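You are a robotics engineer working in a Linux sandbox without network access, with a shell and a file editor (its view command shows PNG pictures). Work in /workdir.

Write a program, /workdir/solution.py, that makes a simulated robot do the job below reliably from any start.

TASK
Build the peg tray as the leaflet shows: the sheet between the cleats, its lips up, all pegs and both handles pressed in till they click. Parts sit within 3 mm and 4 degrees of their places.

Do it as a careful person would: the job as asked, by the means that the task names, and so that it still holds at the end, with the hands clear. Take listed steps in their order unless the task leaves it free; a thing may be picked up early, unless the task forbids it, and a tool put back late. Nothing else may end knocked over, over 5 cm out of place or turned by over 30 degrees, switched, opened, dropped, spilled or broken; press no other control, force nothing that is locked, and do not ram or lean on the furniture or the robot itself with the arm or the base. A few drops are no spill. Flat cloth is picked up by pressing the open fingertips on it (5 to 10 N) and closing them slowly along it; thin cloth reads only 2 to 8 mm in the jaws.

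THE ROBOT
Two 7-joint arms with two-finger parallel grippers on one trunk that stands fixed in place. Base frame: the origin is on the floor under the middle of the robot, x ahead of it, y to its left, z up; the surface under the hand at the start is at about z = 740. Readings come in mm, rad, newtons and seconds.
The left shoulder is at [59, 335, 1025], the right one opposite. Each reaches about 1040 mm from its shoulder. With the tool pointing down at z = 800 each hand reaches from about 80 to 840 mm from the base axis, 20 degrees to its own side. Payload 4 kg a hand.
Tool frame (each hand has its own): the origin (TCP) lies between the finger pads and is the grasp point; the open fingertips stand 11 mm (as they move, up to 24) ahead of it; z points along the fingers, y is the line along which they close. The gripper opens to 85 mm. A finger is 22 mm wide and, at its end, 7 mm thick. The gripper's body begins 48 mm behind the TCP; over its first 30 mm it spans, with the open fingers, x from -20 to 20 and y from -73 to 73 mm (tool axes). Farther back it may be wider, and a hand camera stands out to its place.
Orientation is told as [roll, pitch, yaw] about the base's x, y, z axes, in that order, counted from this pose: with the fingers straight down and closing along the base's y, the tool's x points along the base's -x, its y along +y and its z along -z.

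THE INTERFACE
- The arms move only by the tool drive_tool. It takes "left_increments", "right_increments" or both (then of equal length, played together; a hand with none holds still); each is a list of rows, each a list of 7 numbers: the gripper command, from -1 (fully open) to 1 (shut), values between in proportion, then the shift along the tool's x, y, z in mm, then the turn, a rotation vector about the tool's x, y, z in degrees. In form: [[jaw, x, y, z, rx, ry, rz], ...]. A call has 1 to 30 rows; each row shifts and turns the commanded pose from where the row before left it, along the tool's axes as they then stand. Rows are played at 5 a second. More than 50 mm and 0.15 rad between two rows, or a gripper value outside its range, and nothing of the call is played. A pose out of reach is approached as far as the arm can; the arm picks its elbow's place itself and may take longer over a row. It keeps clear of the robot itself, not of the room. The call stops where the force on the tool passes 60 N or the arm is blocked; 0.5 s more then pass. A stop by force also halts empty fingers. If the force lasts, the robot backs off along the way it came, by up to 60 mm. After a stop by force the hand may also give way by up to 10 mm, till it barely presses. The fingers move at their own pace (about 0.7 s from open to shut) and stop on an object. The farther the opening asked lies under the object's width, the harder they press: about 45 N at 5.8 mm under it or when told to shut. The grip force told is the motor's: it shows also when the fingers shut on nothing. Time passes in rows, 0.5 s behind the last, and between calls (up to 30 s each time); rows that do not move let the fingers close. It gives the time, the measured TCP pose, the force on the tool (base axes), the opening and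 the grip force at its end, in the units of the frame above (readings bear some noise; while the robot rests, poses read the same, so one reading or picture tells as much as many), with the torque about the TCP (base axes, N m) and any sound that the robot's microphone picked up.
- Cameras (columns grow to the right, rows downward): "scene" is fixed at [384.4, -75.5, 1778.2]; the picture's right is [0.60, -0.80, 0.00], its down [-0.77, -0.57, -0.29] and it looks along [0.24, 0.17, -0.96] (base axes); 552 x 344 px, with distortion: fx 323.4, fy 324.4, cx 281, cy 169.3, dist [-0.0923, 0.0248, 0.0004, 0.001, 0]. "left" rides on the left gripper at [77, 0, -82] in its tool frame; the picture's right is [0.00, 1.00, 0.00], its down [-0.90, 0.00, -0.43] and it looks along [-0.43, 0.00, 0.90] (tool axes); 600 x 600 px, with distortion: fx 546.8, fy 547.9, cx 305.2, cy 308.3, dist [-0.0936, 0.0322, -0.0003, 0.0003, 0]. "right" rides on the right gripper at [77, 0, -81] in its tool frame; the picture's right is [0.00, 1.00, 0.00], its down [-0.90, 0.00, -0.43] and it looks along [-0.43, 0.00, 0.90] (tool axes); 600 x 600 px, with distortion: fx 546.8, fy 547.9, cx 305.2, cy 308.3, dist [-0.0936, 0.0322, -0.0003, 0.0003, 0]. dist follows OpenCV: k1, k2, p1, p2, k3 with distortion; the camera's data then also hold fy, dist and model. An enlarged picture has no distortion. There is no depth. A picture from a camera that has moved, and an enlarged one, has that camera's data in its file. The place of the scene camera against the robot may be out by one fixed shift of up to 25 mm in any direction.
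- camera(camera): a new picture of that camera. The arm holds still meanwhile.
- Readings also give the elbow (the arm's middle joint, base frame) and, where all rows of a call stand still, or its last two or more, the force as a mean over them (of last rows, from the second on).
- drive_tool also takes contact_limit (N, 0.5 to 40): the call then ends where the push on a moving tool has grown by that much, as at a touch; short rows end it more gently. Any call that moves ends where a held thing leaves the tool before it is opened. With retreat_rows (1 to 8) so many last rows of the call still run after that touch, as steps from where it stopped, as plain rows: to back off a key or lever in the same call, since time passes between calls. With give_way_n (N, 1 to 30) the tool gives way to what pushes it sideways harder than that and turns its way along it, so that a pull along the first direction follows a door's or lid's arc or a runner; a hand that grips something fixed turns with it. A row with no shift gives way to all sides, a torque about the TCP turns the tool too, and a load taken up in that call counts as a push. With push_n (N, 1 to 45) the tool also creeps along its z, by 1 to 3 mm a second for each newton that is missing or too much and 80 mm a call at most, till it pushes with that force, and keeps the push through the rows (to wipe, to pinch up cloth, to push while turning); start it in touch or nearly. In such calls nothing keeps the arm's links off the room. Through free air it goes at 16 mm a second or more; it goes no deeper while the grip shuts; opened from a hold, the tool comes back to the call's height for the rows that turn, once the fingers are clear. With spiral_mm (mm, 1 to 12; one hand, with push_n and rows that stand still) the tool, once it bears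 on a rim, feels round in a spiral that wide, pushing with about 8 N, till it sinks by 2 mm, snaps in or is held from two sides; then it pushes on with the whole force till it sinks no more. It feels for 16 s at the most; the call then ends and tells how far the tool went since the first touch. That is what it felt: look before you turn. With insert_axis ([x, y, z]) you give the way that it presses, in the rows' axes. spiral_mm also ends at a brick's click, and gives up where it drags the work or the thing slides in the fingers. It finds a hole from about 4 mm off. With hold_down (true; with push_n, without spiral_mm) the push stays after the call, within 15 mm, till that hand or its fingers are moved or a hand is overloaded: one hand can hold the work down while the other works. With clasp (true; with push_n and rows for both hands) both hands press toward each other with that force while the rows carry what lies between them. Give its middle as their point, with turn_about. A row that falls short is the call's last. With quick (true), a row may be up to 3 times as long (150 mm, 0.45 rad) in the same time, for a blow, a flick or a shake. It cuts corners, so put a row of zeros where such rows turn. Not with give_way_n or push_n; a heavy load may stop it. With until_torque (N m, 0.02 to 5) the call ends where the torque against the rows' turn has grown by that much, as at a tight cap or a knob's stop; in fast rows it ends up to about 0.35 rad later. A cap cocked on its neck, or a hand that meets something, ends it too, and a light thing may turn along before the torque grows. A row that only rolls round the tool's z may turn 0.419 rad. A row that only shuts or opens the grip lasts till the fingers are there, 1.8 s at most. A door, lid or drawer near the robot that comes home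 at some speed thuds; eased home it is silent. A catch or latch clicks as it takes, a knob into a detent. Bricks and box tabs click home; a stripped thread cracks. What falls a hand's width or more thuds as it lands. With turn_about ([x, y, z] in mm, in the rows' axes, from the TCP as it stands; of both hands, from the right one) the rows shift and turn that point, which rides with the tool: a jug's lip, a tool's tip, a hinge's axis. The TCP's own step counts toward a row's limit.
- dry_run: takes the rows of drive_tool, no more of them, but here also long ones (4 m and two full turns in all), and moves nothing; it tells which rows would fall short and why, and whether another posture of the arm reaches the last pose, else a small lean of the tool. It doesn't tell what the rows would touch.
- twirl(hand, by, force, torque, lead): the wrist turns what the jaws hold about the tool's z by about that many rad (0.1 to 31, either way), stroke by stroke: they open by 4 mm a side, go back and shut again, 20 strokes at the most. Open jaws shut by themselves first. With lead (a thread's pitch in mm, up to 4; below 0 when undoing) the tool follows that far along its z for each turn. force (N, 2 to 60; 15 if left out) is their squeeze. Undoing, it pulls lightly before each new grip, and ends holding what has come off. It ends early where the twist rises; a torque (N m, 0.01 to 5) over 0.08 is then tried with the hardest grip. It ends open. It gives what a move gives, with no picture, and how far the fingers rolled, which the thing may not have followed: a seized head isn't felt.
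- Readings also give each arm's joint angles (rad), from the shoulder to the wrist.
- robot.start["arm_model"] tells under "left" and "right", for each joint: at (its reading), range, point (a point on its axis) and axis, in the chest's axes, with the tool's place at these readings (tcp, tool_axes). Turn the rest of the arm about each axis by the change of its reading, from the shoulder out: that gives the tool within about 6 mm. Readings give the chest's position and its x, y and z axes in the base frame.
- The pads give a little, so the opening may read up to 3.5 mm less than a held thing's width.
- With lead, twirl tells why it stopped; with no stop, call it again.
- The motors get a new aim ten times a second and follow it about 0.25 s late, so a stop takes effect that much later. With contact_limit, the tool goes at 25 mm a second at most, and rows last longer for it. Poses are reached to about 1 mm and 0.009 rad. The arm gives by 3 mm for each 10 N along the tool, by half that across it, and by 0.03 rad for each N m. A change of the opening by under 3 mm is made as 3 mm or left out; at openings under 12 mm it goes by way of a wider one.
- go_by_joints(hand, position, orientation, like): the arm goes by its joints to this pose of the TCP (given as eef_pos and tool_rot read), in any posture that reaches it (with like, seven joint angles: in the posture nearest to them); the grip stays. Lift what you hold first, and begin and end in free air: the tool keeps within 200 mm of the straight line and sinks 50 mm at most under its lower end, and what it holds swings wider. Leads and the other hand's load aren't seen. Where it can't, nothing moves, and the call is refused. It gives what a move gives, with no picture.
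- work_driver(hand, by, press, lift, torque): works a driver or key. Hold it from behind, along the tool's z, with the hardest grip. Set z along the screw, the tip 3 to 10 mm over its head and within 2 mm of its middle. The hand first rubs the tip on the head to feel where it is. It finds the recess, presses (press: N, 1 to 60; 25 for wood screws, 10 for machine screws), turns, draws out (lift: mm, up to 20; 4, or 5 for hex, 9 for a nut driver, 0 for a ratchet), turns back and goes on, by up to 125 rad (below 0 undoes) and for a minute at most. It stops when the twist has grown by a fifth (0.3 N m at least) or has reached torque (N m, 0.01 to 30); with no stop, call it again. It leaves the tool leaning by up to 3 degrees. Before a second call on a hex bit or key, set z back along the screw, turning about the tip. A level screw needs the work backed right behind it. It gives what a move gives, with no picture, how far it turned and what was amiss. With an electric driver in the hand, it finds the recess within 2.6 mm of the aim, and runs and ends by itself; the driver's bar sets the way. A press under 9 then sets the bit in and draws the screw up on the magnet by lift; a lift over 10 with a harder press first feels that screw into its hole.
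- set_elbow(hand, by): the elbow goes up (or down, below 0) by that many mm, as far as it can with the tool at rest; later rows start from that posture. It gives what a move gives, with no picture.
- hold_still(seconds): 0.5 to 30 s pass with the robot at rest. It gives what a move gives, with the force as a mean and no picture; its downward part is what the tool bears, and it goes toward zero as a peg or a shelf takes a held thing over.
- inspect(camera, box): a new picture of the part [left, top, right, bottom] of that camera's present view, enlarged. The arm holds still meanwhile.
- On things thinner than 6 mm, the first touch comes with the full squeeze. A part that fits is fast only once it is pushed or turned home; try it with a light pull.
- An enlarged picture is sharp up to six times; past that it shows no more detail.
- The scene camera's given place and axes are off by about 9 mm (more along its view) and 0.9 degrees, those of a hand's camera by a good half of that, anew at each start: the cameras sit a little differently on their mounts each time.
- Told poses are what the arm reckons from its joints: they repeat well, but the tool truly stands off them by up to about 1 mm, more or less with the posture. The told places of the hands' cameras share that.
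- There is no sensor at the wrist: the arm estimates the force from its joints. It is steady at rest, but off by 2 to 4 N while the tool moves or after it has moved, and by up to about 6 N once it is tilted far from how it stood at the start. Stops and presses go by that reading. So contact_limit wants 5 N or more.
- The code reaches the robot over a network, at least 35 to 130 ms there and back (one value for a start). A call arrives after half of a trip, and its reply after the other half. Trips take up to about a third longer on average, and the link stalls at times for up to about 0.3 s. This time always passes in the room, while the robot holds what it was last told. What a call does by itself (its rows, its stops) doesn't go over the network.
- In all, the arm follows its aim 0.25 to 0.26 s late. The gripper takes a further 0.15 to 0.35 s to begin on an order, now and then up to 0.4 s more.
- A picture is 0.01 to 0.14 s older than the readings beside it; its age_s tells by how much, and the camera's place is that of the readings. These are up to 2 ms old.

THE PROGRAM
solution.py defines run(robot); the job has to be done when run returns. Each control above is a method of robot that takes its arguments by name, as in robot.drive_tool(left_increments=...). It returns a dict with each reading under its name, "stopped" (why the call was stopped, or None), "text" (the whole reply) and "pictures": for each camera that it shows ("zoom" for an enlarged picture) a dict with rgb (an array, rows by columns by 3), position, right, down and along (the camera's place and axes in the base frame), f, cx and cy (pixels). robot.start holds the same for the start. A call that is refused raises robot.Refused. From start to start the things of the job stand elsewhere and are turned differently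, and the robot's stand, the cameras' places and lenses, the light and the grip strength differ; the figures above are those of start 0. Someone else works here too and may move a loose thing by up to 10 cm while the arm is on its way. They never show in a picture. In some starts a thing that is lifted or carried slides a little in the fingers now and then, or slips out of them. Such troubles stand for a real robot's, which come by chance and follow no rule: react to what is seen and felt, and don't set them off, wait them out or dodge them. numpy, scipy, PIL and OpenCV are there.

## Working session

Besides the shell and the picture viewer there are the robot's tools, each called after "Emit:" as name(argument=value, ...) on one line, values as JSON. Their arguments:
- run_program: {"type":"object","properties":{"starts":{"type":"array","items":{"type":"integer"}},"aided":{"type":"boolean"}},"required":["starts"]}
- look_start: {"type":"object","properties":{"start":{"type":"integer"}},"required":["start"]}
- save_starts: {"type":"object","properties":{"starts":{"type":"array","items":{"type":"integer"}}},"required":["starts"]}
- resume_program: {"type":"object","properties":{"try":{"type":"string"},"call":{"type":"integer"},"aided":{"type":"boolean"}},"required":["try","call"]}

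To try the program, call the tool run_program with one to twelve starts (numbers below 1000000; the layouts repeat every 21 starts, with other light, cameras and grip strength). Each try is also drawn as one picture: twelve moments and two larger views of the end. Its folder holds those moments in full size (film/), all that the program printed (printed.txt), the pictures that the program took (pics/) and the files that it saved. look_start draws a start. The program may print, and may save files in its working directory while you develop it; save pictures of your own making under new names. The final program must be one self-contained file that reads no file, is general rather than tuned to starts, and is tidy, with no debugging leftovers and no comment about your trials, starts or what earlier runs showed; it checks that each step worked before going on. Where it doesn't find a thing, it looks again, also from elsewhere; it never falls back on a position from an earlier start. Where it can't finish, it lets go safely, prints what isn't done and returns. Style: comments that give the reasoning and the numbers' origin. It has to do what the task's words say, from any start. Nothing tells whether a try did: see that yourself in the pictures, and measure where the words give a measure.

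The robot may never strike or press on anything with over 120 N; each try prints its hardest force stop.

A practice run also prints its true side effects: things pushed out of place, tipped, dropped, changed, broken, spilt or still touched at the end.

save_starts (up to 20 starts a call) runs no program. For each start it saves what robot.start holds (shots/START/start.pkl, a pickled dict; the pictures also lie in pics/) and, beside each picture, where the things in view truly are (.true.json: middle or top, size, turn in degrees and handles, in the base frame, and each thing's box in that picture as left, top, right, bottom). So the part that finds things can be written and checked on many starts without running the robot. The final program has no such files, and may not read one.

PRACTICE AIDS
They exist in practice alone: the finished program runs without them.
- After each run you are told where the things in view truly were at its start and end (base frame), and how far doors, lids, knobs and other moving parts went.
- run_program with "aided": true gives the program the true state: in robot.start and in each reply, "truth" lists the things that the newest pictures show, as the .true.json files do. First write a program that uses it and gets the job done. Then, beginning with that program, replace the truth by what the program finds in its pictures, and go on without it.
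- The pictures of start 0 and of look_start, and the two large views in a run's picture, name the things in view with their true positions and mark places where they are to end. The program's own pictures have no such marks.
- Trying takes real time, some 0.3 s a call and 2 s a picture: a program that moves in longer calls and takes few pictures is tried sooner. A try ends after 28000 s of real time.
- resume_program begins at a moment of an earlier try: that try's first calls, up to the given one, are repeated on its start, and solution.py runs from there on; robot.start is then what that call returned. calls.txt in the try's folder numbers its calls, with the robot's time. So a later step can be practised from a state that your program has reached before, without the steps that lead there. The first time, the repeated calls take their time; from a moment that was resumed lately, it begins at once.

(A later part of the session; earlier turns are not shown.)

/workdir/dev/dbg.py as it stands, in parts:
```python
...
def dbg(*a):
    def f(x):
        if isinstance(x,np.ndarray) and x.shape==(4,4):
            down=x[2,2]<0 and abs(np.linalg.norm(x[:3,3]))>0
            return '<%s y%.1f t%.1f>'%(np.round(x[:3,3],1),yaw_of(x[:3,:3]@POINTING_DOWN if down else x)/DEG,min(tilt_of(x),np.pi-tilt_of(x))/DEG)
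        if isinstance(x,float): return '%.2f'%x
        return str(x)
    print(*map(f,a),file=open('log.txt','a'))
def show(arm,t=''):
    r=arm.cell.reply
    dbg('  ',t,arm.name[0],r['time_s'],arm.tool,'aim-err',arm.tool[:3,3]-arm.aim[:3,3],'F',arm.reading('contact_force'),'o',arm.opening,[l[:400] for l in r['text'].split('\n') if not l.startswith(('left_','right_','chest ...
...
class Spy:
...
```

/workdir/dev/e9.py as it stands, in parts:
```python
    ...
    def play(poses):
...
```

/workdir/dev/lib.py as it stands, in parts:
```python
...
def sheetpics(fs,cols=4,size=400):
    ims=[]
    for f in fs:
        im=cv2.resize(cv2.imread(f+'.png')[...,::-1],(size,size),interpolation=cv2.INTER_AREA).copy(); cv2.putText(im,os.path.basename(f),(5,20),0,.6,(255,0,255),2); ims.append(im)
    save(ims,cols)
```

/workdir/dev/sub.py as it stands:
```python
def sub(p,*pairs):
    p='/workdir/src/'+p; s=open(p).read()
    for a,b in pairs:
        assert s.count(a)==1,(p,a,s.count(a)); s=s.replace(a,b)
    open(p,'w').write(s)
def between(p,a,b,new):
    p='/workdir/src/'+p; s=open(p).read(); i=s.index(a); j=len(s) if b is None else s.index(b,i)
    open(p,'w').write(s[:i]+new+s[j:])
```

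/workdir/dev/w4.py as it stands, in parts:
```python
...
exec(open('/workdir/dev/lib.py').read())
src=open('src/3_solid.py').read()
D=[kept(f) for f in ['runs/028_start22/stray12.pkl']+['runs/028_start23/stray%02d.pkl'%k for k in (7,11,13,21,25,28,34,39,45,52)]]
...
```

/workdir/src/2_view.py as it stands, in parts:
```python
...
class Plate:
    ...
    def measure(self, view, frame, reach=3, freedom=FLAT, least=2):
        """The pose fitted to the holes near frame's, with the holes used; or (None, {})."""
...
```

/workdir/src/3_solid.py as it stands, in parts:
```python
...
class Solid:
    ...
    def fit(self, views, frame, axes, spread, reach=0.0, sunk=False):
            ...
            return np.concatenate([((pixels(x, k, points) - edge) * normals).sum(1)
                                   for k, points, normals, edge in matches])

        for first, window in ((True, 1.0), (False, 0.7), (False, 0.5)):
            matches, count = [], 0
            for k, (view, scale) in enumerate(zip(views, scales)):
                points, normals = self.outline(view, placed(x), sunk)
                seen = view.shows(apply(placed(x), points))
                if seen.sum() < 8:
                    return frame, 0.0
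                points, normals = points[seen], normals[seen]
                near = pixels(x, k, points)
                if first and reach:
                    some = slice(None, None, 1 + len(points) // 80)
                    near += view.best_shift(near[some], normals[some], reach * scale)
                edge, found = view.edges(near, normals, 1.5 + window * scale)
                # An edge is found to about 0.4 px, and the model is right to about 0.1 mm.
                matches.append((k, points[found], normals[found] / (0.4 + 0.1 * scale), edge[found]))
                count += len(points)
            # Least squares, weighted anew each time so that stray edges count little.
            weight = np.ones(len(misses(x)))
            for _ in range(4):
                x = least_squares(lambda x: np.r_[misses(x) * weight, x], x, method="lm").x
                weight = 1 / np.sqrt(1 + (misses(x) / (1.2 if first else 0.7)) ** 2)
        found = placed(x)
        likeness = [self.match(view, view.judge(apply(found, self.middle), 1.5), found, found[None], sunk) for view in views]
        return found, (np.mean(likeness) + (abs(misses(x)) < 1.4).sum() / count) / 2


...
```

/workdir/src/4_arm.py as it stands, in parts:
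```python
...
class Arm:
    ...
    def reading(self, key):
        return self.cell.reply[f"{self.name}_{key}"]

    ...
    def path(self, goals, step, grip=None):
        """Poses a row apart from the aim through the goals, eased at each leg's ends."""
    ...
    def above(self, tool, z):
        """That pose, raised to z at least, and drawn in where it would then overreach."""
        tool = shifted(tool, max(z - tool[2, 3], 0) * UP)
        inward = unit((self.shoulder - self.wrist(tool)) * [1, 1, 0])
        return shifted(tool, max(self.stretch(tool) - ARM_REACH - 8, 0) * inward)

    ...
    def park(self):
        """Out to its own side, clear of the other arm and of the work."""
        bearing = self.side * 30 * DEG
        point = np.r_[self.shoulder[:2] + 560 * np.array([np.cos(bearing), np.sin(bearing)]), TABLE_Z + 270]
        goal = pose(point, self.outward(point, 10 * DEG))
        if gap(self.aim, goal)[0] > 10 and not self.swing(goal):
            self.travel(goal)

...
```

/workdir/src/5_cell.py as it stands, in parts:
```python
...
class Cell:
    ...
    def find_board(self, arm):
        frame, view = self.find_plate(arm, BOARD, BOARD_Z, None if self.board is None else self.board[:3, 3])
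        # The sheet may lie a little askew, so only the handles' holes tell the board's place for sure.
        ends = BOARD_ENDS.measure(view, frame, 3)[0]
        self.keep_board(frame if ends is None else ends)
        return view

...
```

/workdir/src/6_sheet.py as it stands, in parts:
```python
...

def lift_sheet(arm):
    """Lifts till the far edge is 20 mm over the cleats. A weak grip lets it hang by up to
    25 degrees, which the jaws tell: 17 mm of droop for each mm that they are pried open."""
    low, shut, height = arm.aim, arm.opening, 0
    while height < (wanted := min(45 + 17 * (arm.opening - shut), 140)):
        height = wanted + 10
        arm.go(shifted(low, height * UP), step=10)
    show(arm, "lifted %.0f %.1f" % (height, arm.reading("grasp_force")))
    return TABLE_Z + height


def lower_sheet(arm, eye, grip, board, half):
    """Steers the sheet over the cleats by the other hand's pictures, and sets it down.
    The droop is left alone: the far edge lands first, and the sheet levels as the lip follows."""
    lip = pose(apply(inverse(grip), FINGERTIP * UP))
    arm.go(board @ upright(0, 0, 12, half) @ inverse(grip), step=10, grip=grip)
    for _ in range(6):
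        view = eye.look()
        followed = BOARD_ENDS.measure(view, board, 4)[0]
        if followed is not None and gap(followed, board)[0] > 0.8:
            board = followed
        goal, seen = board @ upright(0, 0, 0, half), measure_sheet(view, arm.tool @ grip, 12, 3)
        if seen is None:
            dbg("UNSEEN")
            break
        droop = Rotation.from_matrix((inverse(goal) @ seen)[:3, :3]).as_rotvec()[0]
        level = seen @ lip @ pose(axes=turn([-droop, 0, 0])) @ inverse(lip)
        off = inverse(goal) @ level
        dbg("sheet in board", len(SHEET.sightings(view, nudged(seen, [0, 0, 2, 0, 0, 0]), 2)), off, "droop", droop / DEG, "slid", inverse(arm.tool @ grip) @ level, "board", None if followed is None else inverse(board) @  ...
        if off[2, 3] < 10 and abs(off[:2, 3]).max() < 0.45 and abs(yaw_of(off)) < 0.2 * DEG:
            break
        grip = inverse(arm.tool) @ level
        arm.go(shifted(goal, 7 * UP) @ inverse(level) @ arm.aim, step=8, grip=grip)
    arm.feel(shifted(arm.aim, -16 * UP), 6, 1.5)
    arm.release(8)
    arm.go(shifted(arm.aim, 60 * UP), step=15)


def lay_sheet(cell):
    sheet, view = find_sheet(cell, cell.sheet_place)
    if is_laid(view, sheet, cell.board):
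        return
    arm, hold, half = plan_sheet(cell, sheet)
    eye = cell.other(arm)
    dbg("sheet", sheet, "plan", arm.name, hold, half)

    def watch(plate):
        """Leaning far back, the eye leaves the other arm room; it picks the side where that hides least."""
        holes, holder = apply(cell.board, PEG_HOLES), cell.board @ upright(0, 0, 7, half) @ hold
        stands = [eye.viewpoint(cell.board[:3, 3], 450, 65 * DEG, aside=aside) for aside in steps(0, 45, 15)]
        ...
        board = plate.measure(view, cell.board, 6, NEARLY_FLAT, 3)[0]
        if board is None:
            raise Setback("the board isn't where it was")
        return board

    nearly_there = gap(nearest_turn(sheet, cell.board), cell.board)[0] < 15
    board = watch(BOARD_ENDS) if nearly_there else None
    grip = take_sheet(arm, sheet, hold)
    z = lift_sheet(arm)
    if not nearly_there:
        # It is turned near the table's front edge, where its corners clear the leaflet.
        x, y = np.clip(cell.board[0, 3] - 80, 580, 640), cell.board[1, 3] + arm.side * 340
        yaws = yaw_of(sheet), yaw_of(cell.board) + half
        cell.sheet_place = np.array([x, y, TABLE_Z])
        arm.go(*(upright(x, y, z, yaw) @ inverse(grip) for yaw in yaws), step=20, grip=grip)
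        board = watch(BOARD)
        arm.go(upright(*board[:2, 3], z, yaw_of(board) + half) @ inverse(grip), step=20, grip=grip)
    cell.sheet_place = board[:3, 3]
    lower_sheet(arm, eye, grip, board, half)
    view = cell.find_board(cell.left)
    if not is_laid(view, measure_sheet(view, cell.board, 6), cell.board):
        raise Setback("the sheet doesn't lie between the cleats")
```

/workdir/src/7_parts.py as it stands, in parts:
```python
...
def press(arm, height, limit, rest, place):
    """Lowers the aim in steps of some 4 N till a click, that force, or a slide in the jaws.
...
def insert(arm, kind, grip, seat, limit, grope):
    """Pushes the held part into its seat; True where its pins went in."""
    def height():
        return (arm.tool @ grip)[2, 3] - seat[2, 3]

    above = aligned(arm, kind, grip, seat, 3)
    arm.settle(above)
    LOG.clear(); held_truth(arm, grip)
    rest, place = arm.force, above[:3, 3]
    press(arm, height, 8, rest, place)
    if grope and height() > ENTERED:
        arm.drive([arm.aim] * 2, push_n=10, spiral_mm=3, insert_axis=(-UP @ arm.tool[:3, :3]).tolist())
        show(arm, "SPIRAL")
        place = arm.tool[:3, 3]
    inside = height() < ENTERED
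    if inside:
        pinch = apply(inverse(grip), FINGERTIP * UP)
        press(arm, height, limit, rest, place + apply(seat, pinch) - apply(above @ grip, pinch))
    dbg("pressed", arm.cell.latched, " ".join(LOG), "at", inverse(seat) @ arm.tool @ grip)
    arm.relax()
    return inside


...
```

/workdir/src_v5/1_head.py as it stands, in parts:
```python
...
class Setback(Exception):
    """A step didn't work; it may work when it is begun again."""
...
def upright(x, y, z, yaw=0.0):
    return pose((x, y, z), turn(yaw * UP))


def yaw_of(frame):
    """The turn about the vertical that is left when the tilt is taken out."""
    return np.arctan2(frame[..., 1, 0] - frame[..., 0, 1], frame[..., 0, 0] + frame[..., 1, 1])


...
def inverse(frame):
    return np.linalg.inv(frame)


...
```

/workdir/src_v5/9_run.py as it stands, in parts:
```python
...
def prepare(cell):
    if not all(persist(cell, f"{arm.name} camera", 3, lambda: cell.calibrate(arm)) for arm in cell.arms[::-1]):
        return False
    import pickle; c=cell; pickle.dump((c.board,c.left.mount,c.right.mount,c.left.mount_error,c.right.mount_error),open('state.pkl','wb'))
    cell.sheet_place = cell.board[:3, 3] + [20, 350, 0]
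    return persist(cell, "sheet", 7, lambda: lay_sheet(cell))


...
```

```bash
cd /workdir; export OMP_NUM_THREADS=1 OPENBLAS_NUM_THREADS=1; cat > /tmp/ed.py <<'E'
exec(open('/workdir/dev/sub.py').read())
between('6_sheet.py','def lift_sheet(arm):','def lower_sheet','''def lift_sheet(arm, grip):
    """Lifts till the far edge is 20 mm over the cleats; tells by how much. A weak or slipping grip lets
    it hang by up to 25 degrees, which the jaws tell: 17 mm of droop for each mm that they are pried open."""
    low, lift = arm.aim, 0
    while lift < (wanted := TABLE_Z + min(45 + 17 * (arm.opening - SHEET_THICK), 140) - (low @ grip)[2, 3]):
        lift = wanted + 10
        arm.go(arm.above(low, low[2, 3] + lift), step=10)
        show(arm, "lifted %.0f %.1f" % (lift, arm.reading("grasp_force")))
    return lift


def carry_sheet(arm, grip, point, *yaws):
    """Takes the sheet over that point and turns it there. The jaws are read after each 40 mm,
    for an edge that has sunk would shove the board away."""
    lift_sheet(arm, grip)
    z, lift = (arm.aim @ grip)[2, 3], 0
    poses = arm.path([upright(*point[:2], z, yaw) @ inverse(grip) for yaw in yaws], 13, grip)
    for first in range(0, len(poses), 3):
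        arm.play([arm.above(at, at[2, 3] + lift) for at in poses[first:first + 3]])
        lift += lift_sheet(arm, grip)


''')
between('6_sheet.py','    z = lift_sheet(arm)\n','    lower_sheet(arm, eye','''    if not nearly_there:
        # It is turned near the table's front edge, where its corners clear the leaflet.
        cell.sheet_place = np.array([np.clip(cell.board[0, 3] - 80, 580, 640), cell.board[1, 3] + arm.side * 340, TABLE_Z])
        carry_sheet(arm, grip, cell.sheet_place, yaw_of(sheet), yaw_of(cell.board) + half)
        board = watch(BOARD)
    carry_sheet(arm, grip, board[:3, 3], yaw_of(board) + half)
    cell.sheet_place = board[:3, 3]
''')
sub('6_sheet.py',('''def lay_sheet(cell):
''','''def lay_sheet(cell):
    with contextlib.suppress(Setback):      # a sheet that has slipped may hide too much of it
        cell.find_board(cell.left)
'''))
sub('5_cell.py',('BOARD_ENDS.measure(view, frame, 3)[0]','BOARD_ENDS.measure(view, frame, 5)[0]'))
E
python3 /tmp/ed.py; sed -n '/^def lay_sheet/,$p' src/6_sheet.py; grep -B6 -A12 UNSEEN runs/034_start44/log.txt | cut -c1-220; cat dev/e9.py | head -30
```

```text
def lay_sheet(cell):
    with contextlib.suppress(Setback):      # a sheet that has slipped may hide too much of it
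        cell.find_board(cell.left)
    sheet, view = find_sheet(cell, cell.sheet_place)
    if is_laid(view, sheet, cell.board):
        return
    arm, hold, half = plan_sheet(cell, sheet)
    eye = cell.other(arm)
    dbg("sheet", sheet, "plan", arm.name, hold, half)

    def watch(plate):
        """Leaning far back, the eye leaves the other arm room; it picks the side where that hides least."""
        holes, holder = apply(cell.board, PEG_HOLES), cell.board @ upright(0, 0, 7, half) @ hold
        stands = [eye.viewpoint(cell.board[:3, 3], 450, 65 * DEG, aside=aside) for aside in steps(0, 45, 15)]
        eye.travel(min(stands, key=lambda tool: hidden((tool @ eye.mount)[:3, 3], holes, holder, 2, 9).sum()), opening=85)
        view = eye.look()
        board = plate.measure(view, cell.board, 6, NEARLY_FLAT, 3)[0]
        if board is None:
            raise Setback("the board isn't where it was")
        return board

    nearly_there = gap(nearest_turn(sheet, cell.board), cell.board)[0] < 15
    board = watch(BOARD_ENDS) if nearly_there else None
    grip = take_sheet(arm, sheet, hold)
    if not nearly_there:
        # It is turned near the table's front edge, where its corners clear the leaflet.
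        cell.sheet_place = np.array([np.clip(cell.board[0, 3] - 80, 580, 640), cell.board[1, 3] + arm.side * 340, TABLE_Z])
        carry_sheet(arm, grip, cell.sheet_place, yaw_of(sheet), yaw_of(cell.board) + half)
        board = watch(BOARD)
    carry_sheet(arm, grip, board[:3, 3], yaw_of(board) + half)
    cell.sheet_place = board[:3, 3]
    lower_sheet(arm, eye, grip, board, half)
    view = cell.find_board(cell.left)
    if not is_laid(view, measure_sheet(view, cell.board, 6), cell.board):
        raise Setback("the sheet doesn't lie between the cleats")
REFUSED it found no way there; nothing moved
   view right heading 71 <[652.4  79.5 900.5] y71.3 t20.4> [0.78, 0.99, 0.738, 0.953, -0.937, 1.222, -1.997] 438.70
watched 2 mark 0.00 in seat <[ 0.4 -0.  28.1] y0.0 t1.2> slid <[ 0.4 -0.6  0.2] y-0.0 t1.2> 
   #6 true-found [ 0.3  -0.79 -0.63] tilt 0 1.18 
watched 2 mark 0.00 in seat <[ 0.8 -0.  28.1] y0.0 t1.3> slid <[ 0.8 -0.6  0.2] y-0.0 t1.1> 
   #7 true-found [ 0.59 -0.82 -0.62] tilt 0 1.34 
UNSEEN
pressed True 12.7/0,0,-2 10.6/1,2,1 9.4/-2,2,5 6.6/2,0,6 5.9/-1,1,9 5.0/-2,1,12 4.4/-2,2,15 0.2/0,-1,14* at <[-0.1  0.4  0.2] y0.0 t0.5>
PART 5 237 465.40
plan left stop 0 cost 1.22 true True hold <[ 0.2  0.  26.6] y0.0 t15.0> pick <[ 605.  -197.8  784.6] y138.3 t15.0> put <[806.  134.4 784.6] y161.4 t15.0> goal tilt 0.00
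refit <[ 604.5 -198.5  758. ] y138.3 t0.0> 0.95
grasped 25.20 34.60 [1.1 0.5 1.5]
lifts [ 2  2  5 11 17 23 27 33 33 33 27 25 19 13  7  1  0  0  0  1  7 13 13 13 12 12  6  0]
own 0.51 <[-0.1 -0.   0. ] y0.0 t0.0>
   #8 true-believed [ 0.2   0.26 -0.4 ] tilt 0
pressed False 13.6/1,1,-0 10.5/1,0,2 9.8/-1,1,5 8.7/0,1,6 at <[-0.3  0.1  8.7] y-0.0 t0.6>
REFUSED it found no way there; nothing moved
   view right heading 2 <[529.5 124.4 976.2] y2.1 t20.7> [0.476, 0.908, -1.026, 1.098, 1.096, 1.4, 1.787] 524.70
REFUSED it found no way there; nothing moved

# induced drops for practice: the part is let fall somewhere on its way
TODO=[False]; real_carry=carry; real_play=Arm.play; CHANCE=[None]
def carry(arm, kind, grip, tool):
    if not TODO[0]: return real_carry(arm, kind, grip, tool)
    TODO[0]=False; calls=[0]
    def play(poses):
        calls[0]+=1
        if calls[0]==1: return real_play(arm,poses)
        del arm.play
        n=int(CHANCE[0].integers(0,max(len(poses)-3,1))); first=max(n-20,0)
        arm.drive(poses[:first]); rows=arm.rows(poses[first:n+4])
        for r in rows[n-first:]: r[0]=1-2*(arm.opening+8)/85
        arm.cell.reply=arm.robot.drive_tool(**{arm.name+'_increments':rows}); arm.holding=False
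        dbg('INDUCED',kind.name,n,len(poses),poses[n+1]@grip); TODO.append((poses[n+1]@grip)[:3,3])
        raise Setback('induced')
    arm.play=play
    real_carry(arm,kind,grip,tool)
def all_places():
    return [(PEG, pose(hole + SHEET_THICK * UP)) for hole in PEG_HOLES]+[(HANDLE, upright(end * HANDLE_HOLES[-1, 0], 0, 0, np.pi / 2)) for end in CHANCE[0].permutation([1, -1])]
def seed(robot): CHANCE[0]=np.random.default_rng(int(abs(robot.start['left_eef_pos'][0]*1000+robot.start['pictures']['left']['rgb'].sum()))%100000)
def run(robot):
    robot = Spy(robot); cell = Cell(robot); seed(robot)
    if not (prepare(cell) and persist(cell, "finding the parts", 2, lambda: take_stock(cell))): return
    for number,(kind,place) in enumerate(all_places()):
        TODO[0]=True; dbg("PART", number, cell.robot.n, cell.reply["time_s"])
        try: Errand(cell,kind,place).advance()
        except Setback as e:
            dbg('SETBACK',e); cell.let_go()
        for arm in cell.arms: arm.park()
```

```bash
cd /workdir; export OMP_NUM_THREADS=1 OPENBLAS_NUM_THREADS=1; cat > /tmp/ed.py <<'E'
exec(open('/workdir/dev/sub.py').read())
sub('3_solid.py',('''                if seen.sum() < 8:
                    return frame, 0.0
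''','''                if seen.sum() < 8:
                    continue
'''),('''                count += len(points)
''','''                count += len(points)
            if not matches:
                return frame, 0.0
'''))
sub('7_parts.py',('press(arm, height, 8, rest, place)','press(arm, height, min(limit, 10), rest, place)'))
E
python3 /tmp/ed.py; cat > dev/e10.py <<'E'

# induced drop of the sheet for practice, somewhere on its way onto the board
real_carry_sheet=carry_sheet; real_play=Arm.play; TODO=[1]; CHANCE=[None]
def carry_sheet(arm, grip, point, *yaws):
    if len(yaws)>1 or not TODO[0]: return real_carry_sheet(arm, grip, point, *yaws)
    TODO[0]-=1; left=[int(CHANCE[0].integers(2,10))]
    def play(poses):
        left[0]-=1
        if left[0]>0: return real_play(arm,poses)
        del arm.play
        rows=arm.rows(poses+poses[-1:]*3)
        for r in rows: r[0]=1-2*10/85
        arm.cell.reply=arm.robot.drive_tool(**{arm.name+'_increments':rows}); arm.holding=False
        dbg('INDUCED sheet',poses[-1]@grip)
        raise Setback('induced')
    arm.play=play
    try: real_carry_sheet(arm,grip,point,*yaws)
    finally: arm.__dict__.pop('play',None)
def run(robot):
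    robot = Spy(robot); cell = Cell(robot)
    CHANCE[0]=np.random.default_rng(int(abs(robot.start['left_eef_pos'][0]*1000+robot.start['pictures']['left']['rgb'].sum()))%100000)
    done=prepare(cell)
    for arm in cell.arms: arm.park()
    robot.camera(camera='scene'); dbg('DONE',done,cell.reply['time_s']); print(done)
E
dev/mk.sh dev/e10.py
```

```text
(no output)
```

Emit:
run_program(starts=[39,6,12,3,8,13,15,16,17,19], aided=true)

```text
start 39: the program ran to its end; ended at 245 s after 127 calls; force stops 0; side effects: none; picture: runs/037_start39/film.png
truly, at the start (base frame, mm): tray board middle [677.0, 202.0, 750.0], turned 71.0 degrees; facing sheet middle [709.0, 561.0, 749.0], turned -177.0 degrees; locating peg middle [555.0, -52.0, 761.0], turned -90.0 degrees; locating peg middle [555.0, -100.0, 761.0], turned -90.0 degrees; locating peg middle [555.0, -148.0, 761.0], turned -90.0 degrees; locating peg middle [605.0, -52.0, 761.0], turned -90.0 degrees; locating peg middle [605.0, -100.0, 761.0], turned -90.0 degrees; locating peg middle [605.0, -148.0, 761.0], turned -90.0 degrees; carrying handle middle [740.0, -65.0, 775.0], turned -90.0 degrees; carrying handle middle [740.0, -135.0, 775.0], turned -90.0 degrees
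truly, at the end (base frame, mm): tray board middle [679.0, 201.0, 750.0], turned 71.0 degrees; facing sheet middle [679.0, 201.0, 765.0], turned -109.0 degrees; locating peg middle [555.0, -52.0, 761.0], turned -90.0 degrees; locating peg middle [555.0, -100.0, 761.0], turned -90.0 degrees; locating peg middle [555.0, -148.0, 761.0], turned -90.0 degrees; locating peg middle [605.0, -52.0, 761.0], turned -90.0 degrees; locating peg middle [605.0, -100.0, 761.0], turned -90.0 degrees; locating peg middle [605.0, -148.0, 761.0], turned -90.0 degrees; carrying handle middle [740.0, -65.0, 775.0], turned -90.0 degrees; carrying handle middle [740.0, -135.0, 775.0], turned -90.0 degrees
sheet: induced
True

start 6: the program ran to its end; ended at 229 s after 115 calls; force stops 0; side effects: none; picture: runs/037_start6/film.png
truly, at the start (base frame, mm): tray board middle [679.0, 174.0, 750.0], turned 145.0 degrees; facing sheet middle [732.0, 572.0, 749.0], turned -170.0 degrees; locating peg middle [555.0, -52.0, 761.0], turned -90.0 degrees; locating peg middle [555.0, -100.0, 761.0], turned -90.0 degrees; locating peg middle [555.0, -148.0, 761.0], turned -90.0 degrees; locating peg middle [605.0, -52.0, 761.0], turned -90.0 degrees; locating peg middle [605.0, -100.0, 761.0], turned -90.0 degrees; locating peg middle [605.0, -148.0, 761.0], turned -90.0 degrees; carrying handle middle [740.0, -65.0, 775.0], turned -90.0 degrees; carrying handle middle [740.0, -135.0, 775.0], turned -90.0 degrees
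truly, at the end (base frame, mm): tray board middle [679.0, 174.0, 750.0], turned 145.0 degrees; facing sheet middle [679.0, 174.0, 765.0], turned 145.0 degrees; locating peg middle [555.0, -52.0, 761.0], turned -90.0 degrees; locating peg middle [555.0, -100.0, 761.0], turned -90.0 degrees; locating peg middle [555.0, -148.0, 761.0], turned -90.0 degrees; locating peg middle [605.0, -52.0, 761.0], turned -90.0 degrees; locating peg middle [605.0, -100.0, 761.0], turned -90.0 degrees; locating peg middle [605.0, -148.0, 761.0], turned -90.0 degrees; carrying handle middle [740.0, -65.0, 775.0], turned -90.0 degrees; carrying handle middle [740.0, -135.0, 775.0], turned -90.0 degrees
sheet: induced
True

start 12: the program ran to its end; ended at 229 s after 120 calls; force stops 0; side effects: none; picture: runs/037_start12/film.png
truly, at the start (base frame, mm): tray board middle [711.0, 255.0, 750.0], turned -92.0 degrees; facing sheet middle [738.0, 602.0, 749.0], turned 6.0 degrees; locating peg middle [555.0, -52.0, 761.0], turned -90.0 degrees; locating peg middle [555.0, -100.0, 761.0], turned -90.0 degrees; locating peg middle [555.0, -148.0, 761.0], turned -90.0 degrees; locating peg middle [605.0, -52.0, 761.0], turned -90.0 degrees; locating peg middle [605.0, -100.0, 761.0], turned -90.0 degrees; locating peg middle [605.0, -148.0, 761.0], turned -90.0 degrees; carrying handle middle [740.0, -65.0, 775.0], turned -90.0 degrees; carrying handle middle [740.0, -135.0, 775.0], turned -90.0 degrees
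truly, at the end (base frame, mm): tray board middle [711.0, 255.0, 750.0], turned -92.0 degrees; facing sheet middle [711.0, 255.0, 765.0], turned -92.0 degrees; locating peg middle [555.0, -52.0, 761.0], turned -90.0 degrees; locating peg middle [555.0, -100.0, 761.0], turned -90.0 degrees; locating peg middle [555.0, -148.0, 761.0], turned -90.0 degrees; locating peg middle [605.0, -52.0, 761.0], turned -90.0 degrees; locating peg middle [605.0, -100.0, 761.0], turned -90.0 degrees; locating peg middle [605.0, -148.0, 761.0], turned -90.0 degrees; carrying handle middle [740.0, -65.0, 775.0], turned -90.0 degrees; carrying handle middle [740.0, -135.0, 775.0], turned -90.0 degrees
sheet: induced
True

start 3: the program ran to its end; ended at 266 s after 147 calls; force stops 0; side effects: none; picture: runs/037_start3/film.png
truly, at the start (base frame, mm): tray board middle [693.0, 244.0, 750.0], turned 170.0 degrees; facing sheet middle [705.0, 599.0, 749.0], turned -128.0 degrees; locating peg middle [555.0, -52.0, 761.0], turned -90.0 degrees; locating peg middle [555.0, -100.0, 761.0], turned -90.0 degrees; locating peg middle [555.0, -148.0, 761.0], turned -90.0 degrees; locating peg middle [605.0, -52.0, 761.0], turned -90.0 degrees; locating peg middle [605.0, -100.0, 761.0], turned -90.0 degrees; locating peg middle [605.0, -148.0, 761.0], turned -90.0 degrees; carrying handle middle [740.0, -65.0, 775.0], turned -90.0 degrees; carrying handle middle [740.0, -135.0, 775.0], turned -90.0 degrees
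truly, at the end (base frame, mm): tray board middle [693.0, 244.0, 750.0], turned 170.0 degrees; facing sheet middle [694.0, 244.0, 765.0], turned 171.0 degrees; locating peg middle [555.0, -52.0, 761.0], turned -90.0 degrees; locating peg middle [555.0, -100.0, 761.0], turned -90.0 degrees; locating peg middle [555.0, -148.0, 761.0], turned -90.0 degrees; locating peg middle [605.0, -52.0, 761.0], turned -90.0 degrees; locating peg middle [605.0, -100.0, 761.0], turned -90.0 degrees; locating peg middle [605.0, -148.0, 761.0], turned -90.0 degrees; carrying handle middle [740.0, -65.0, 775.0], turned -90.0 degrees; carrying handle middle [740.0, -135.0, 775.0], turned -90.0 degrees
sheet: it slipped out of the jaws
sheet: induced
True

start 8: the program ran to its end; ended at 262 s after 133 calls; force stops 0; side effects: none; picture: runs/037_start8/film.png
truly, at the start (base frame, mm): tray board middle [738.0, 173.0, 750.0], turned -22.0 degrees; facing sheet middle [758.0, 534.0, 749.0], turned -41.0 degrees; locating peg middle [605.0, -102.0, 761.0], turned -90.0 degrees; locating peg middle [605.0, -150.0, 761.0], turned -90.0 degrees; locating peg middle [605.0, -198.0, 761.0], turned -90.0 degrees; locating peg middle [655.0, -102.0, 761.0], turned -90.0 degrees; locating peg middle [655.0, -150.0, 761.0], turned -90.0 degrees; locating peg middle [655.0, -198.0, 761.0], turned -90.0 degrees; carrying handle middle [790.0, -115.0, 775.0], turned -90.0 degrees; carrying handle middle [790.0, -185.0, 775.0], turned -90.0 degrees
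truly, at the end (base frame, mm): tray board middle [738.0, 173.0, 750.0], turned -22.0 degrees; facing sheet middle [738.0, 173.0, 765.0], turned -22.0 degrees; locating peg middle [605.0, -102.0, 761.0], turned -90.0 degrees; locating peg middle [605.0, -150.0, 761.0], turned -90.0 degrees; locating peg middle [605.0, -198.0, 761.0], turned -90.0 degrees; locating peg middle [655.0, -102.0, 761.0], turned -90.0 degrees; locating peg middle [655.0, -150.0, 761.0], turned -90.0 degrees; locating peg middle [655.0, -198.0, 761.0], turned -90.0 degrees; carrying handle middle [790.0, -115.0, 775.0], turned -90.0 degrees; carrying handle middle [790.0, -185.0, 775.0], turned -90.0 degrees
sheet: induced
True

start 13: the program ran to its end; ended at 278 s after 146 calls; force stops 0; side effects: none; picture: runs/037_start13/film.png
truly, at the start (base frame, mm): tray board middle [719.0, 179.0, 750.0], turned 102.0 degrees; facing sheet middle [725.0, 514.0, 749.0], turned -14.0 degrees; locating peg middle [555.0, -52.0, 761.0], turned -90.0 degrees; locating peg middle [555.0, -100.0, 761.0], turned -90.0 degrees; locating peg middle [555.0, -148.0, 761.0], turned -90.0 degrees; locating peg middle [605.0, -52.0, 761.0], turned -90.0 degrees; locating peg middle [605.0, -100.0, 761.0], turned -90.0 degrees; locating peg middle [605.0, -148.0, 761.0], turned -90.0 degrees; carrying handle middle [740.0, -65.0, 775.0], turned -90.0 degrees; carrying handle middle [740.0, -135.0, 775.0], turned -90.0 degrees
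truly, at the end (base frame, mm): tray board middle [719.0, 179.0, 750.0], turned 102.0 degrees; facing sheet middle [720.0, 178.0, 765.0], turned -78.0 degrees; locating peg middle [555.0, -52.0, 761.0], turned -90.0 degrees; locating peg middle [555.0, -100.0, 761.0], turned -90.0 degrees; locating peg middle [555.0, -148.0, 761.0], turned -90.0 degrees; locating peg middle [605.0, -52.0, 761.0], turned -90.0 degrees; locating peg middle [605.0, -100.0, 761.0], turned -90.0 degrees; locating peg middle [605.0, -148.0, 761.0], turned -90.0 degrees; carrying handle middle [740.0, -65.0, 775.0], turned -90.0 degrees; carrying handle middle [740.0, -135.0, 775.0], turned -90.0 degrees
sheet: induced
sheet: it slipped out of the jaws
True

start 15: the program ran to its end; ended at 319 s after 162 calls; force stops 0; side effects: none; picture: runs/037_start15/film.png
truly, at the start (base frame, mm): tray board middle [737.0, 67.0, 750.0], turned 97.0 degrees; facing sheet middle [686.0, 496.0, 749.0], turned -44.0 degrees; locating peg middle [555.0, -152.0, 761.0], turned -90.0 degrees; locating peg middle [555.0, -200.0, 761.0], turned -90.0 degrees; locating peg middle [555.0, -248.0, 761.0], turned -90.0 degrees; locating peg middle [605.0, -152.0, 761.0], turned -90.0 degrees; locating peg middle [605.0, -200.0, 761.0], turned -90.0 degrees; locating peg middle [605.0, -248.0, 761.0], turned -90.0 degrees; carrying handle middle [740.0, -165.0, 775.0], turned -90.0 degrees; carrying handle middle [740.0, -235.0, 775.0], turned -90.0 degrees
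truly, at the end (base frame, mm): tray board middle [737.0, 67.0, 750.0], turned 97.0 degrees; facing sheet middle [737.0, 67.0, 765.0], turned -82.0 degrees; locating peg middle [555.0, -152.0, 761.0], turned -90.0 degrees; locating peg middle [555.0, -200.0, 761.0], turned -90.0 degrees; locating peg middle [555.0, -248.0, 761.0], turned -90.0 degrees; locating peg middle [605.0, -152.0, 761.0], turned -90.0 degrees; locating peg middle [605.0, -200.0, 761.0], turned -90.0 degrees; locating peg middle [605.0, -248.0, 761.0], turned -90.0 degrees; carrying handle middle [740.0, -165.0, 775.0], turned -90.0 degrees; carrying handle middle [740.0, -235.0, 775.0], turned -90.0 degrees
sheet: induced
sheet: it slipped out of the jaws
sheet: it slipped out of the jaws
True

start 16: the program ran to its end; ended at 255 s after 131 calls; force stops 0; side effects: none; picture: runs/037_start16/film.png
truly, at the start (base frame, mm): tray board middle [699.0, 248.0, 750.0], turned 7.0 degrees; facing sheet middle [698.0, 619.0, 749.0], turned 36.0 degrees; locating peg middle [555.0, -52.0, 761.0], turned -90.0 degrees; locating peg middle [555.0, -100.0, 761.0], turned -90.0 degrees; locating peg middle [555.0, -148.0, 761.0], turned -90.0 degrees; locating peg middle [605.0, -52.0, 761.0], turned -90.0 degrees; locating peg middle [605.0, -100.0, 761.0], turned -90.0 degrees; locating peg middle [605.0, -148.0, 761.0], turned -90.0 degrees; carrying handle middle [740.0, -65.0, 775.0], turned -90.0 degrees; carrying handle middle [740.0, -135.0, 775.0], turned -90.0 degrees
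truly, at the end (base frame, mm): tray board middle [699.0, 248.0, 750.0], turned 7.0 degrees; facing sheet middle [699.0, 248.0, 765.0], turned 7.0 degrees; locating peg middle [555.0, -52.0, 761.0], turned -90.0 degrees; locating peg middle [555.0, -100.0, 761.0], turned -90.0 degrees; locating peg middle [555.0, -148.0, 761.0], turned -90.0 degrees; locating peg middle [605.0, -52.0, 761.0], turned -90.0 degrees; locating peg middle [605.0, -100.0, 761.0], turned -90.0 degrees; locating peg middle [605.0, -148.0, 761.0], turned -90.0 degrees; carrying handle middle [740.0, -65.0, 775.0], turned -90.0 degrees; carrying handle middle [740.0, -135.0, 775.0], turned -90.0 degrees
sheet: induced
True

start 17: the program ran to its end; ended at 267 s after 142 calls; force stops 0; side effects: none; picture: runs/037_start17/film.png
truly, at the start (base frame, mm): tray board middle [686.0, 162.0, 750.0], turned -10.0 degrees; facing sheet middle [660.0, 575.0, 749.0], turned -112.0 degrees; locating peg middle [555.0, -2.0, 761.0], turned -90.0 degrees; locating peg middle [555.0, -50.0, 761.0], turned -90.0 degrees; locating peg middle [555.0, -98.0, 761.0], turned -90.0 degrees; locating peg middle [605.0, -2.0, 761.0], turned -90.0 degrees; locating peg middle [605.0, -50.0, 761.0], turned -90.0 degrees; locating peg middle [605.0, -98.0, 761.0], turned -90.0 degrees; carrying handle middle [740.0, -15.0, 775.0], turned -90.0 degrees; carrying handle middle [740.0, -85.0, 775.0], turned -90.0 degrees
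truly, at the end (base frame, mm): tray board middle [686.0, 162.0, 750.0], turned -10.0 degrees; facing sheet middle [686.0, 161.0, 765.0], turned 170.0 degrees; locating peg middle [555.0, -2.0, 761.0], turned -90.0 degrees; locating peg middle [555.0, -50.0, 761.0], turned -90.0 degrees; locating peg middle [555.0, -98.0, 761.0], turned -90.0 degrees; locating peg middle [605.0, -2.0, 761.0], turned -90.0 degrees; locating peg middle [605.0, -50.0, 761.0], turned -90.0 degrees; locating peg middle [605.0, -98.0, 761.0], turned -90.0 degrees; carrying handle middle [740.0, -15.0, 775.0], turned -90.0 degrees; carrying handle middle [740.0, -85.0, 775.0], turned -90.0 degrees
sheet: induced
True

start 19: the program ran to its end; ended at 235 s after 120 calls; force stops 0; side effects: none; picture: runs/037_start19/film.png
truly, at the start (base frame, mm): tray board middle [713.0, 188.0, 750.0], turned -61.0 degrees; facing sheet middle [667.0, 532.0, 749.0], turned -11.0 degrees; locating peg middle [555.0, -52.0, 761.0], turned -90.0 degrees; locating peg middle [555.0, -100.0, 761.0], turned -90.0 degrees; locating peg middle [555.0, -148.0, 761.0], turned -90.0 degrees; locating peg middle [605.0, -52.0, 761.0], turned -90.0 degrees; locating peg middle [605.0, -100.0, 761.0], turned -90.0 degrees; locating peg middle [605.0, -148.0, 761.0], turned -90.0 degrees; carrying handle middle [740.0, -65.0, 775.0], turned -90.0 degrees; carrying handle middle [740.0, -135.0, 775.0], turned -90.0 degrees
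truly, at the end (base frame, mm): tray board middle [713.0, 188.0, 750.0], turned -61.0 degrees; facing sheet middle [713.0, 189.0, 765.0], turned -62.0 degrees; locating peg middle [555.0, -52.0, 761.0], turned -90.0 degrees; locating peg middle [555.0, -100.0, 761.0], turned -90.0 degrees; locating peg middle [555.0, -148.0, 761.0], turned -90.0 degrees; locating peg middle [605.0, -52.0, 761.0], turned -90.0 degrees; locating peg middle [605.0, -100.0, 761.0], turned -90.0 degrees; locating peg middle [605.0, -148.0, 761.0], turned -90.0 degrees; carrying handle middle [740.0, -65.0, 775.0], turned -90.0 degrees; carrying handle middle [740.0, -135.0, 775.0], turned -90.0 degrees
sheet: induced
True
```

```bash
cd /workdir; for s in 39 3 13 15 6; do echo == $s; grep -E "lifted|NOTE|SETBACK|INDUCED|^sheet|UNSEEN|is_laid|MOVED" runs/037_start$s/log.txt | sed -E 's/aim-err.*\] F \[[^]]*\]//' | cut -c1-150; done; for s in 3 15; do awk '{print $1,$2,$4}' runs/037_start$s/calls.txt | sed -n 40,60p | tr '\n' ';'; echo; done
```

```text
== 39
sheet <[709.4 560.  740. ] y2.6 t0.0> plan left <[-2.  94.  26.9] y180.0 t5.0> 0
   lifted 57 29.7 l 108.80 <[702.7 654.1 824.3] y-177.3 t5.1>  o 2.50 
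INDUCED sheet <[630.7 395.7 796.4] y71.1 t0.0>
SETBACK sheet induced 62
sheet <[622.2 422.2 753.3] y71.0 t4.5> plan left <[ 0. 94. 26.] y180.0 t0.0> 0
   lifted 54 29.8 l 182.80 <[534.3 453.9 825.1] y-109.4 t4.9>  o 2.10 
   lifted 19 32.0 l 205.50 <[571.2 312.  847. ] y-109.3 t0.8>  o 4.40 
   lifted 32 32.0 l 206.90 <[570.8 312.2 860.1] y-109.3 t0.7>  o 4.40 
sheet in board 5 <[ 0.8 -1.2  2.4] y0.0 t0.1> droop 0.71 slid <[  0.2  -2.9 -11.6] y-0.3 t0.1> board <[-0.  0.  0.] y-0.0 t0.0>
sheet in board 5 <[-0.7  0.1  7.2] y-0.1 t0.1> droop 2.16 slid <[-0.2  0.4  0.5] y-0.1 t0.1> board <[ 0.  0. -0.] y-0.0 t0.0>
sheet in board 5 <[-0.9  0.2  7.1] y-0.1 t0.3> droop 1.94 slid <[-0.1 -0.   0.2] y0.1 t0.1> board <[-0.   0.1 -0. ] y0.0 t0.0>
sheet in board 5 <[ 0.8 -0.5  6.2] y-0.1 t0.2> droop 1.68 slid <[ 0.2 -0.1  0.2] y-0.1 t0.1> board <[ 0.   0.1 -0. ] y-0.0 t0.0>
sheet in board 5 <[0.3 0.5 7.4] y0.3 t0.1> droop 2.23 slid <[-0.3  0.2 -0.5] y-0.0 t0.1> board <[-0.  0. -0.] y-0.0 t0.0>
sheet in board 5 <[-0.3  0.3  6.6] y-0.2 t0.1> droop 2.01 slid <[ 0.1 -0.2  0.5] y0.0 t0.3> board <[-0.  0. -0.] y-0.0 t0.0>
is_laid <[-0.2 -0.2 -1.2] y-0.1 t0.5> 0.33
== 3
sheet <[706.2 598.9 740. ] y51.5 t0.0> plan left <[ 0. 94. 26.] y180.0 t0.0> 3.14
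      NOTE [41 drive_tool 102.5] stopped in row 7 (left hand): the held thing left the tool; the commanded pose is now the measured one
SETBACK sheet it slipped out of the jaws 41
sheet <[704.8 599.1 740. ] y51.4 t0.0> plan left <[ 0. 94. 26.] y180.0 t0.0> 3.14
   lifted 55 23.6 l 138.20 <[631.7 657.9 821.8] y-128.8 t0.4>  o 2.30 
INDUCED sheet <[657.  400.5 794.6] y-9.6 t0.0>
SETBACK sheet induced 82
sheet <[651.8 426.6 751.1] y170.2 t6.9> plan left <[  0. -94.  26.] y0.0 t0.0> 0
   lifted 44 23.3 l 208.40 <[668.9 522.8 810.5] y170.0 t6.8>  o 2.30 
sheet in board 6 <[-0.9  1.  12.9] y-0.2 t0.1> droop -1.90 slid <[-0.8  0.7  0.2] y-0.1 t0.2> board <[ 0.  -0.2  0. ] y0.0 t0.0>
sheet in board 6 <[ 0.2 -0.2  6.8] y-0.3 t0.0> droop -1.66 slid <[-0.2 -0.4 -0.5] y-0.0 t0.1> board <[-0.  -0.2  0. ] y0.0 t0.0>
sheet in board 6 <[-0.6 -0.   6.8] y0.3 t0.4> droop -1.55 slid <[ 0.1 -0.3 -0.2] y-0.1 t0.1> board <[ 0.  -0.2  0. ] y0.0 t0.0>
sheet in board 6 <[-0.6 -0.1  6.9] y0.3 t0.2> droop -1.76 slid <[-0.1  0.1  0.4] y0.1 t0.2> board <[-0.1 -0.2  0. ] y0.0 t0.0>
sheet in board 6 <[ 0.9 -0.3  7.4] y-0.3 t0.2> droop -1.69 slid <[ 0.1  0.2 -0.2] y-0.1 t0.1> board <[ 0.  -0.1  0. ] y0.0 t0.0>
sheet in board 6 <[0.1 0.6 6.9] y-0.2 t0.2> droop -1.64 slid <[ 0.  0. -0.] y-0.0 t0.1> board <[-0.  -0.2  0. ] y0.0 t0.0>
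is_laid <[-0.6 -0.  -0.7] y0.2 t0.5> 0.87
== 13
sheet <[725.3 515.5 740. ] y166.1 t0.0> plan left <[ 0. 94. 26.] y0.0 t0.0> 0
   lifted 54 24.8 l 108.70 <[702.2 423.9 820.7] y165.8 t0.6>  o 2.00 
INDUCED sheet <[681.7 336.9 794.5] y102.6 t0.0>
SETBACK sheet induced 62
sheet <[674.7 360.5 755.5] y102.4 t6.3> plan left <[ 0. 94. 26.] y180.0 t0.0> 0
   lifted 38 24.8 l 185.60 <[582.4 342.8 818.7] y-77.5 t6.2>  o 2.00 
      NOTE [92 drive_tool 188.2] stopped in row 4 (left hand): the held thing left the tool; the commanded pose is now the measured one
SETBACK sheet it slipped out of the jaws 92
sheet <[665.3 403.1 752.3] y102.1 t5.1> plan left <[ 0. 94. 26.] y180.0 t0.0> 0
   lifted 42 24.5 l 227.30 <[573.2 385.1 819.8] y-77.8 t4.8>  o 2.00 
sheet in board 5 <[-0.9  0.4 12.4] y0.3 t0.1> droop 1.63 slid <[-0.7  0.2 -0. ] y0.1 t0.1> board <[0.1 0.  0. ] y0.0 t0.0>
sheet in board 5 <[-0.4 -0.1  6.3] y-0.2 t0.2> droop 1.42 slid <[-0.1 -0.1 -0.1] y-0.0 t0.0> board <[0.1 0.  0. ] y0.0 t0.0>
is_laid <[-0.7 -0.4  0.3] y-0.2 t0.3> 1.04
== 15
sheet <[687.1 496.7 740. ] y135.7 t0.0> plan left <[ 0. 94. 26.] y180.0 t0.0> 0
   lifted 54 28.6 l 105.30 <[620.9 429.  819.7] y-44.3 t0.3>  o 2.00 
INDUCED sheet <[700.3 194.  794.1] y97.5 t0.0>
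SETBACK sheet induced 58
sheet <[692.2 216.4 759.1] y97.7 t7.9> plan left <[ 0. 94. 26.] y180.0 t0.0> 0
      NOTE [82 drive_tool 177.7] stopped in row 6 (left hand): the held thing left the tool; the commanded pose is now the measured one
SETBACK sheet it slipped out of the jaws 82
sheet <[692.  216.8 759.2] y98.0 t7.9> plan left <[ 0. 94. 26.] y180.0 t0.0> 0
      NOTE [105 drive_tool 219.1] stopped in row 6 (left hand): the held thing left the tool; the commanded pose is now the measured one
SETBACK sheet it slipped out of the jaws 105
sheet <[692.8 216.  759. ] y98.5 t7.8> plan left <[ 0. 94. 26.] y180.0 t0.0> 0
   lifted 36 28.3 l 261.00 <[598.6 206.1 819.9] y-81.6 t7.4>  o 2.00 
sheet in board 5 <[-0.2  1.6  9.5] y-0.1 t0.3> droop 1.59 slid <[ 0.2  1.2 -0.9] y-0.0 t0.3> board <[ 0.1 -0.   0. ] y0.0 t0.0>
sheet in board 5 <[0.1 0.7 6.6] y-0.1 t0.2> droop 1.58 slid <[-0.2  0.2 -0. ] y-0.0 t0.1> board <[ 0.1 -0.   0. ] y0.0 t0.0>
sheet in board 5 <[-0.2 -0.4  7.5] y-0.1 t0.2> droop 1.56 slid <[ 0.1 -0.3 -0.3] y-0.0 t0.2> board <[ 0.1 -0.   0. ] y0.0 t0.0>
is_laid <[ 0.1 -0.3 -0.9] y0.1 t0.5> 0.56
== 6
sheet <[730.9 572.  740. ] y10.2 t0.0> plan left <[-4.1 94.  27.6] y180.0 t10.0> 3.14
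   lifted 53 19.7 l 110.00 <[710.9 663.  821.2] y-169.5 t9.5>  o 5.50 
   lifted 114 20.3 l 112.40 <[710.3 663.8 881.5] y-169.5 t9.9>  o 6.00 
   lifted 17 20.2 l 123.30 <[611.9 607.5 899.4] y169.5 t9.9>  o 6.50 
INDUCED sheet <[631.8 369.7 871.5] y-34.7 t0.0>
SETBACK sheet induced 64
sheet <[631.7 415.3 751.4] y145.2 t7.2> plan left <[  0. -94.  26.] y0.0 t0.0> 0
   lifted 42 19.5 l 176.70 <[688.3 495.2 807.9] y145.2 t7.0>  o 5.30 
   lifted 99 20.0 l 178.90 <[687.5 494.1 866. ] y145.1 t7.4>  o 5.50 
sheet in board 6 <[-1.   0.3 12.3] y0.4 t0.1> droop -3.52 slid <[1.3 0.3 0.1] y0.1 t0.2> board <[-0.  -0.1  0. ] y0.0 t0.0>
sheet in board 6 <[0.2 0.2 6.7] y-0.2 t0.1> droop -1.92 slid <[-0.1  0.2  0.1] y-0.0 t0.3> board <[-0.   0.1  0. ] y0.0 t0.0>
is_laid <[ 0.3  0.2 -0.2] y-0.1 t0.1> 0.42
40 100.8 drive_tool;41 102.5 drive_tool;42 102.5 camera;43 103.7 drive_tool;44 105.3 drive_tool;45 106.4 drive_tool;46 108.2 drive_tool;47 111.3 drive_tool;48 111.4 camera;49 115.9 drive_tool;50 115.9 camera;51 118.9 drive_tool;52 119.0 camera;53 122.4 drive_tool;54 125.0 drive_tool;55 125.0 camera;56 126.8 drive_tool;57 127.8 drive_tool;58 128.7 drive_tool;59 129.7 drive_tool;60 131.8 drive_tool;
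40 101.7 drive_tool;41 103.1 drive_tool;42 105.3 drive_tool;43 106.8 drive_tool;44 108.2 drive_tool;45 109.7 drive_tool;46 111.1 drive_tool;47 112.5 drive_tool;48 113.9 drive_tool;49 115.4 drive_tool;50 116.6 drive_tool;51 120.8 drive_tool;52 120.9 camera;53 122.5 drive_tool;54 124.0 drive_tool;55 125.5 drive_tool;56 127.0 drive_tool;57 128.4 drive_tool;58 130.2 drive_tool;59 130.4 camera;60 131.6 drive_tool;
```

```bash
cd /workdir; for s in 15 13 3; do echo == $s; grep -E "depth|SETBACK" runs/037_start$s/log.txt | tr '\n' ';' | cut -c1-500; echo; done; export OMP_NUM_THREADS=1; python3 - <<'E'
exec(open('/workdir/dev/lib.py').read())
fs=sorted(f[:-4] for f in glob.glob('/workdir/runs/037_start15/pics/*.png'))
i=[k for k,f in enumerate(fs) if 'scene' in f]
print([os.path.basename(f) for f in fs[i[1]:i[3]+1]]); sheetpics(fs[i[1]:i[2]+1][-6:],3,500)
E
```

```text
== 15
depth [ 0.68  0.35 -0.4 ];SETBACK sheet induced 58;depth [ 0.41 -0.19 -1.21];SETBACK sheet it slipped out of the jaws 82;depth [ 0.65  0.76 -1.98];SETBACK sheet it slipped out of the jaws 105;depth [-0.42  0.13 -1.57];

== 13
depth [-0.12 -0.03 -0.6 ];SETBACK sheet induced 62;depth [ 1.18 -0.53 -0.67];SETBACK sheet it slipped out of the jaws 92;depth [ 0.81  0.14 -0.15];

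== 3
depth [ 0.13 -0.01 -0.1 ];SETBACK sheet it slipped out of the jaws 41;depth [ 0.47  0.28 -0.2 ];SETBACK sheet induced 82;depth [0.45 0.62 0.26];

['075_scene', '083_left', '086_left', '088_left', '092_left', '104_scene', '111_left', '113_left', '115_left', '119_left', '130_scene']
```

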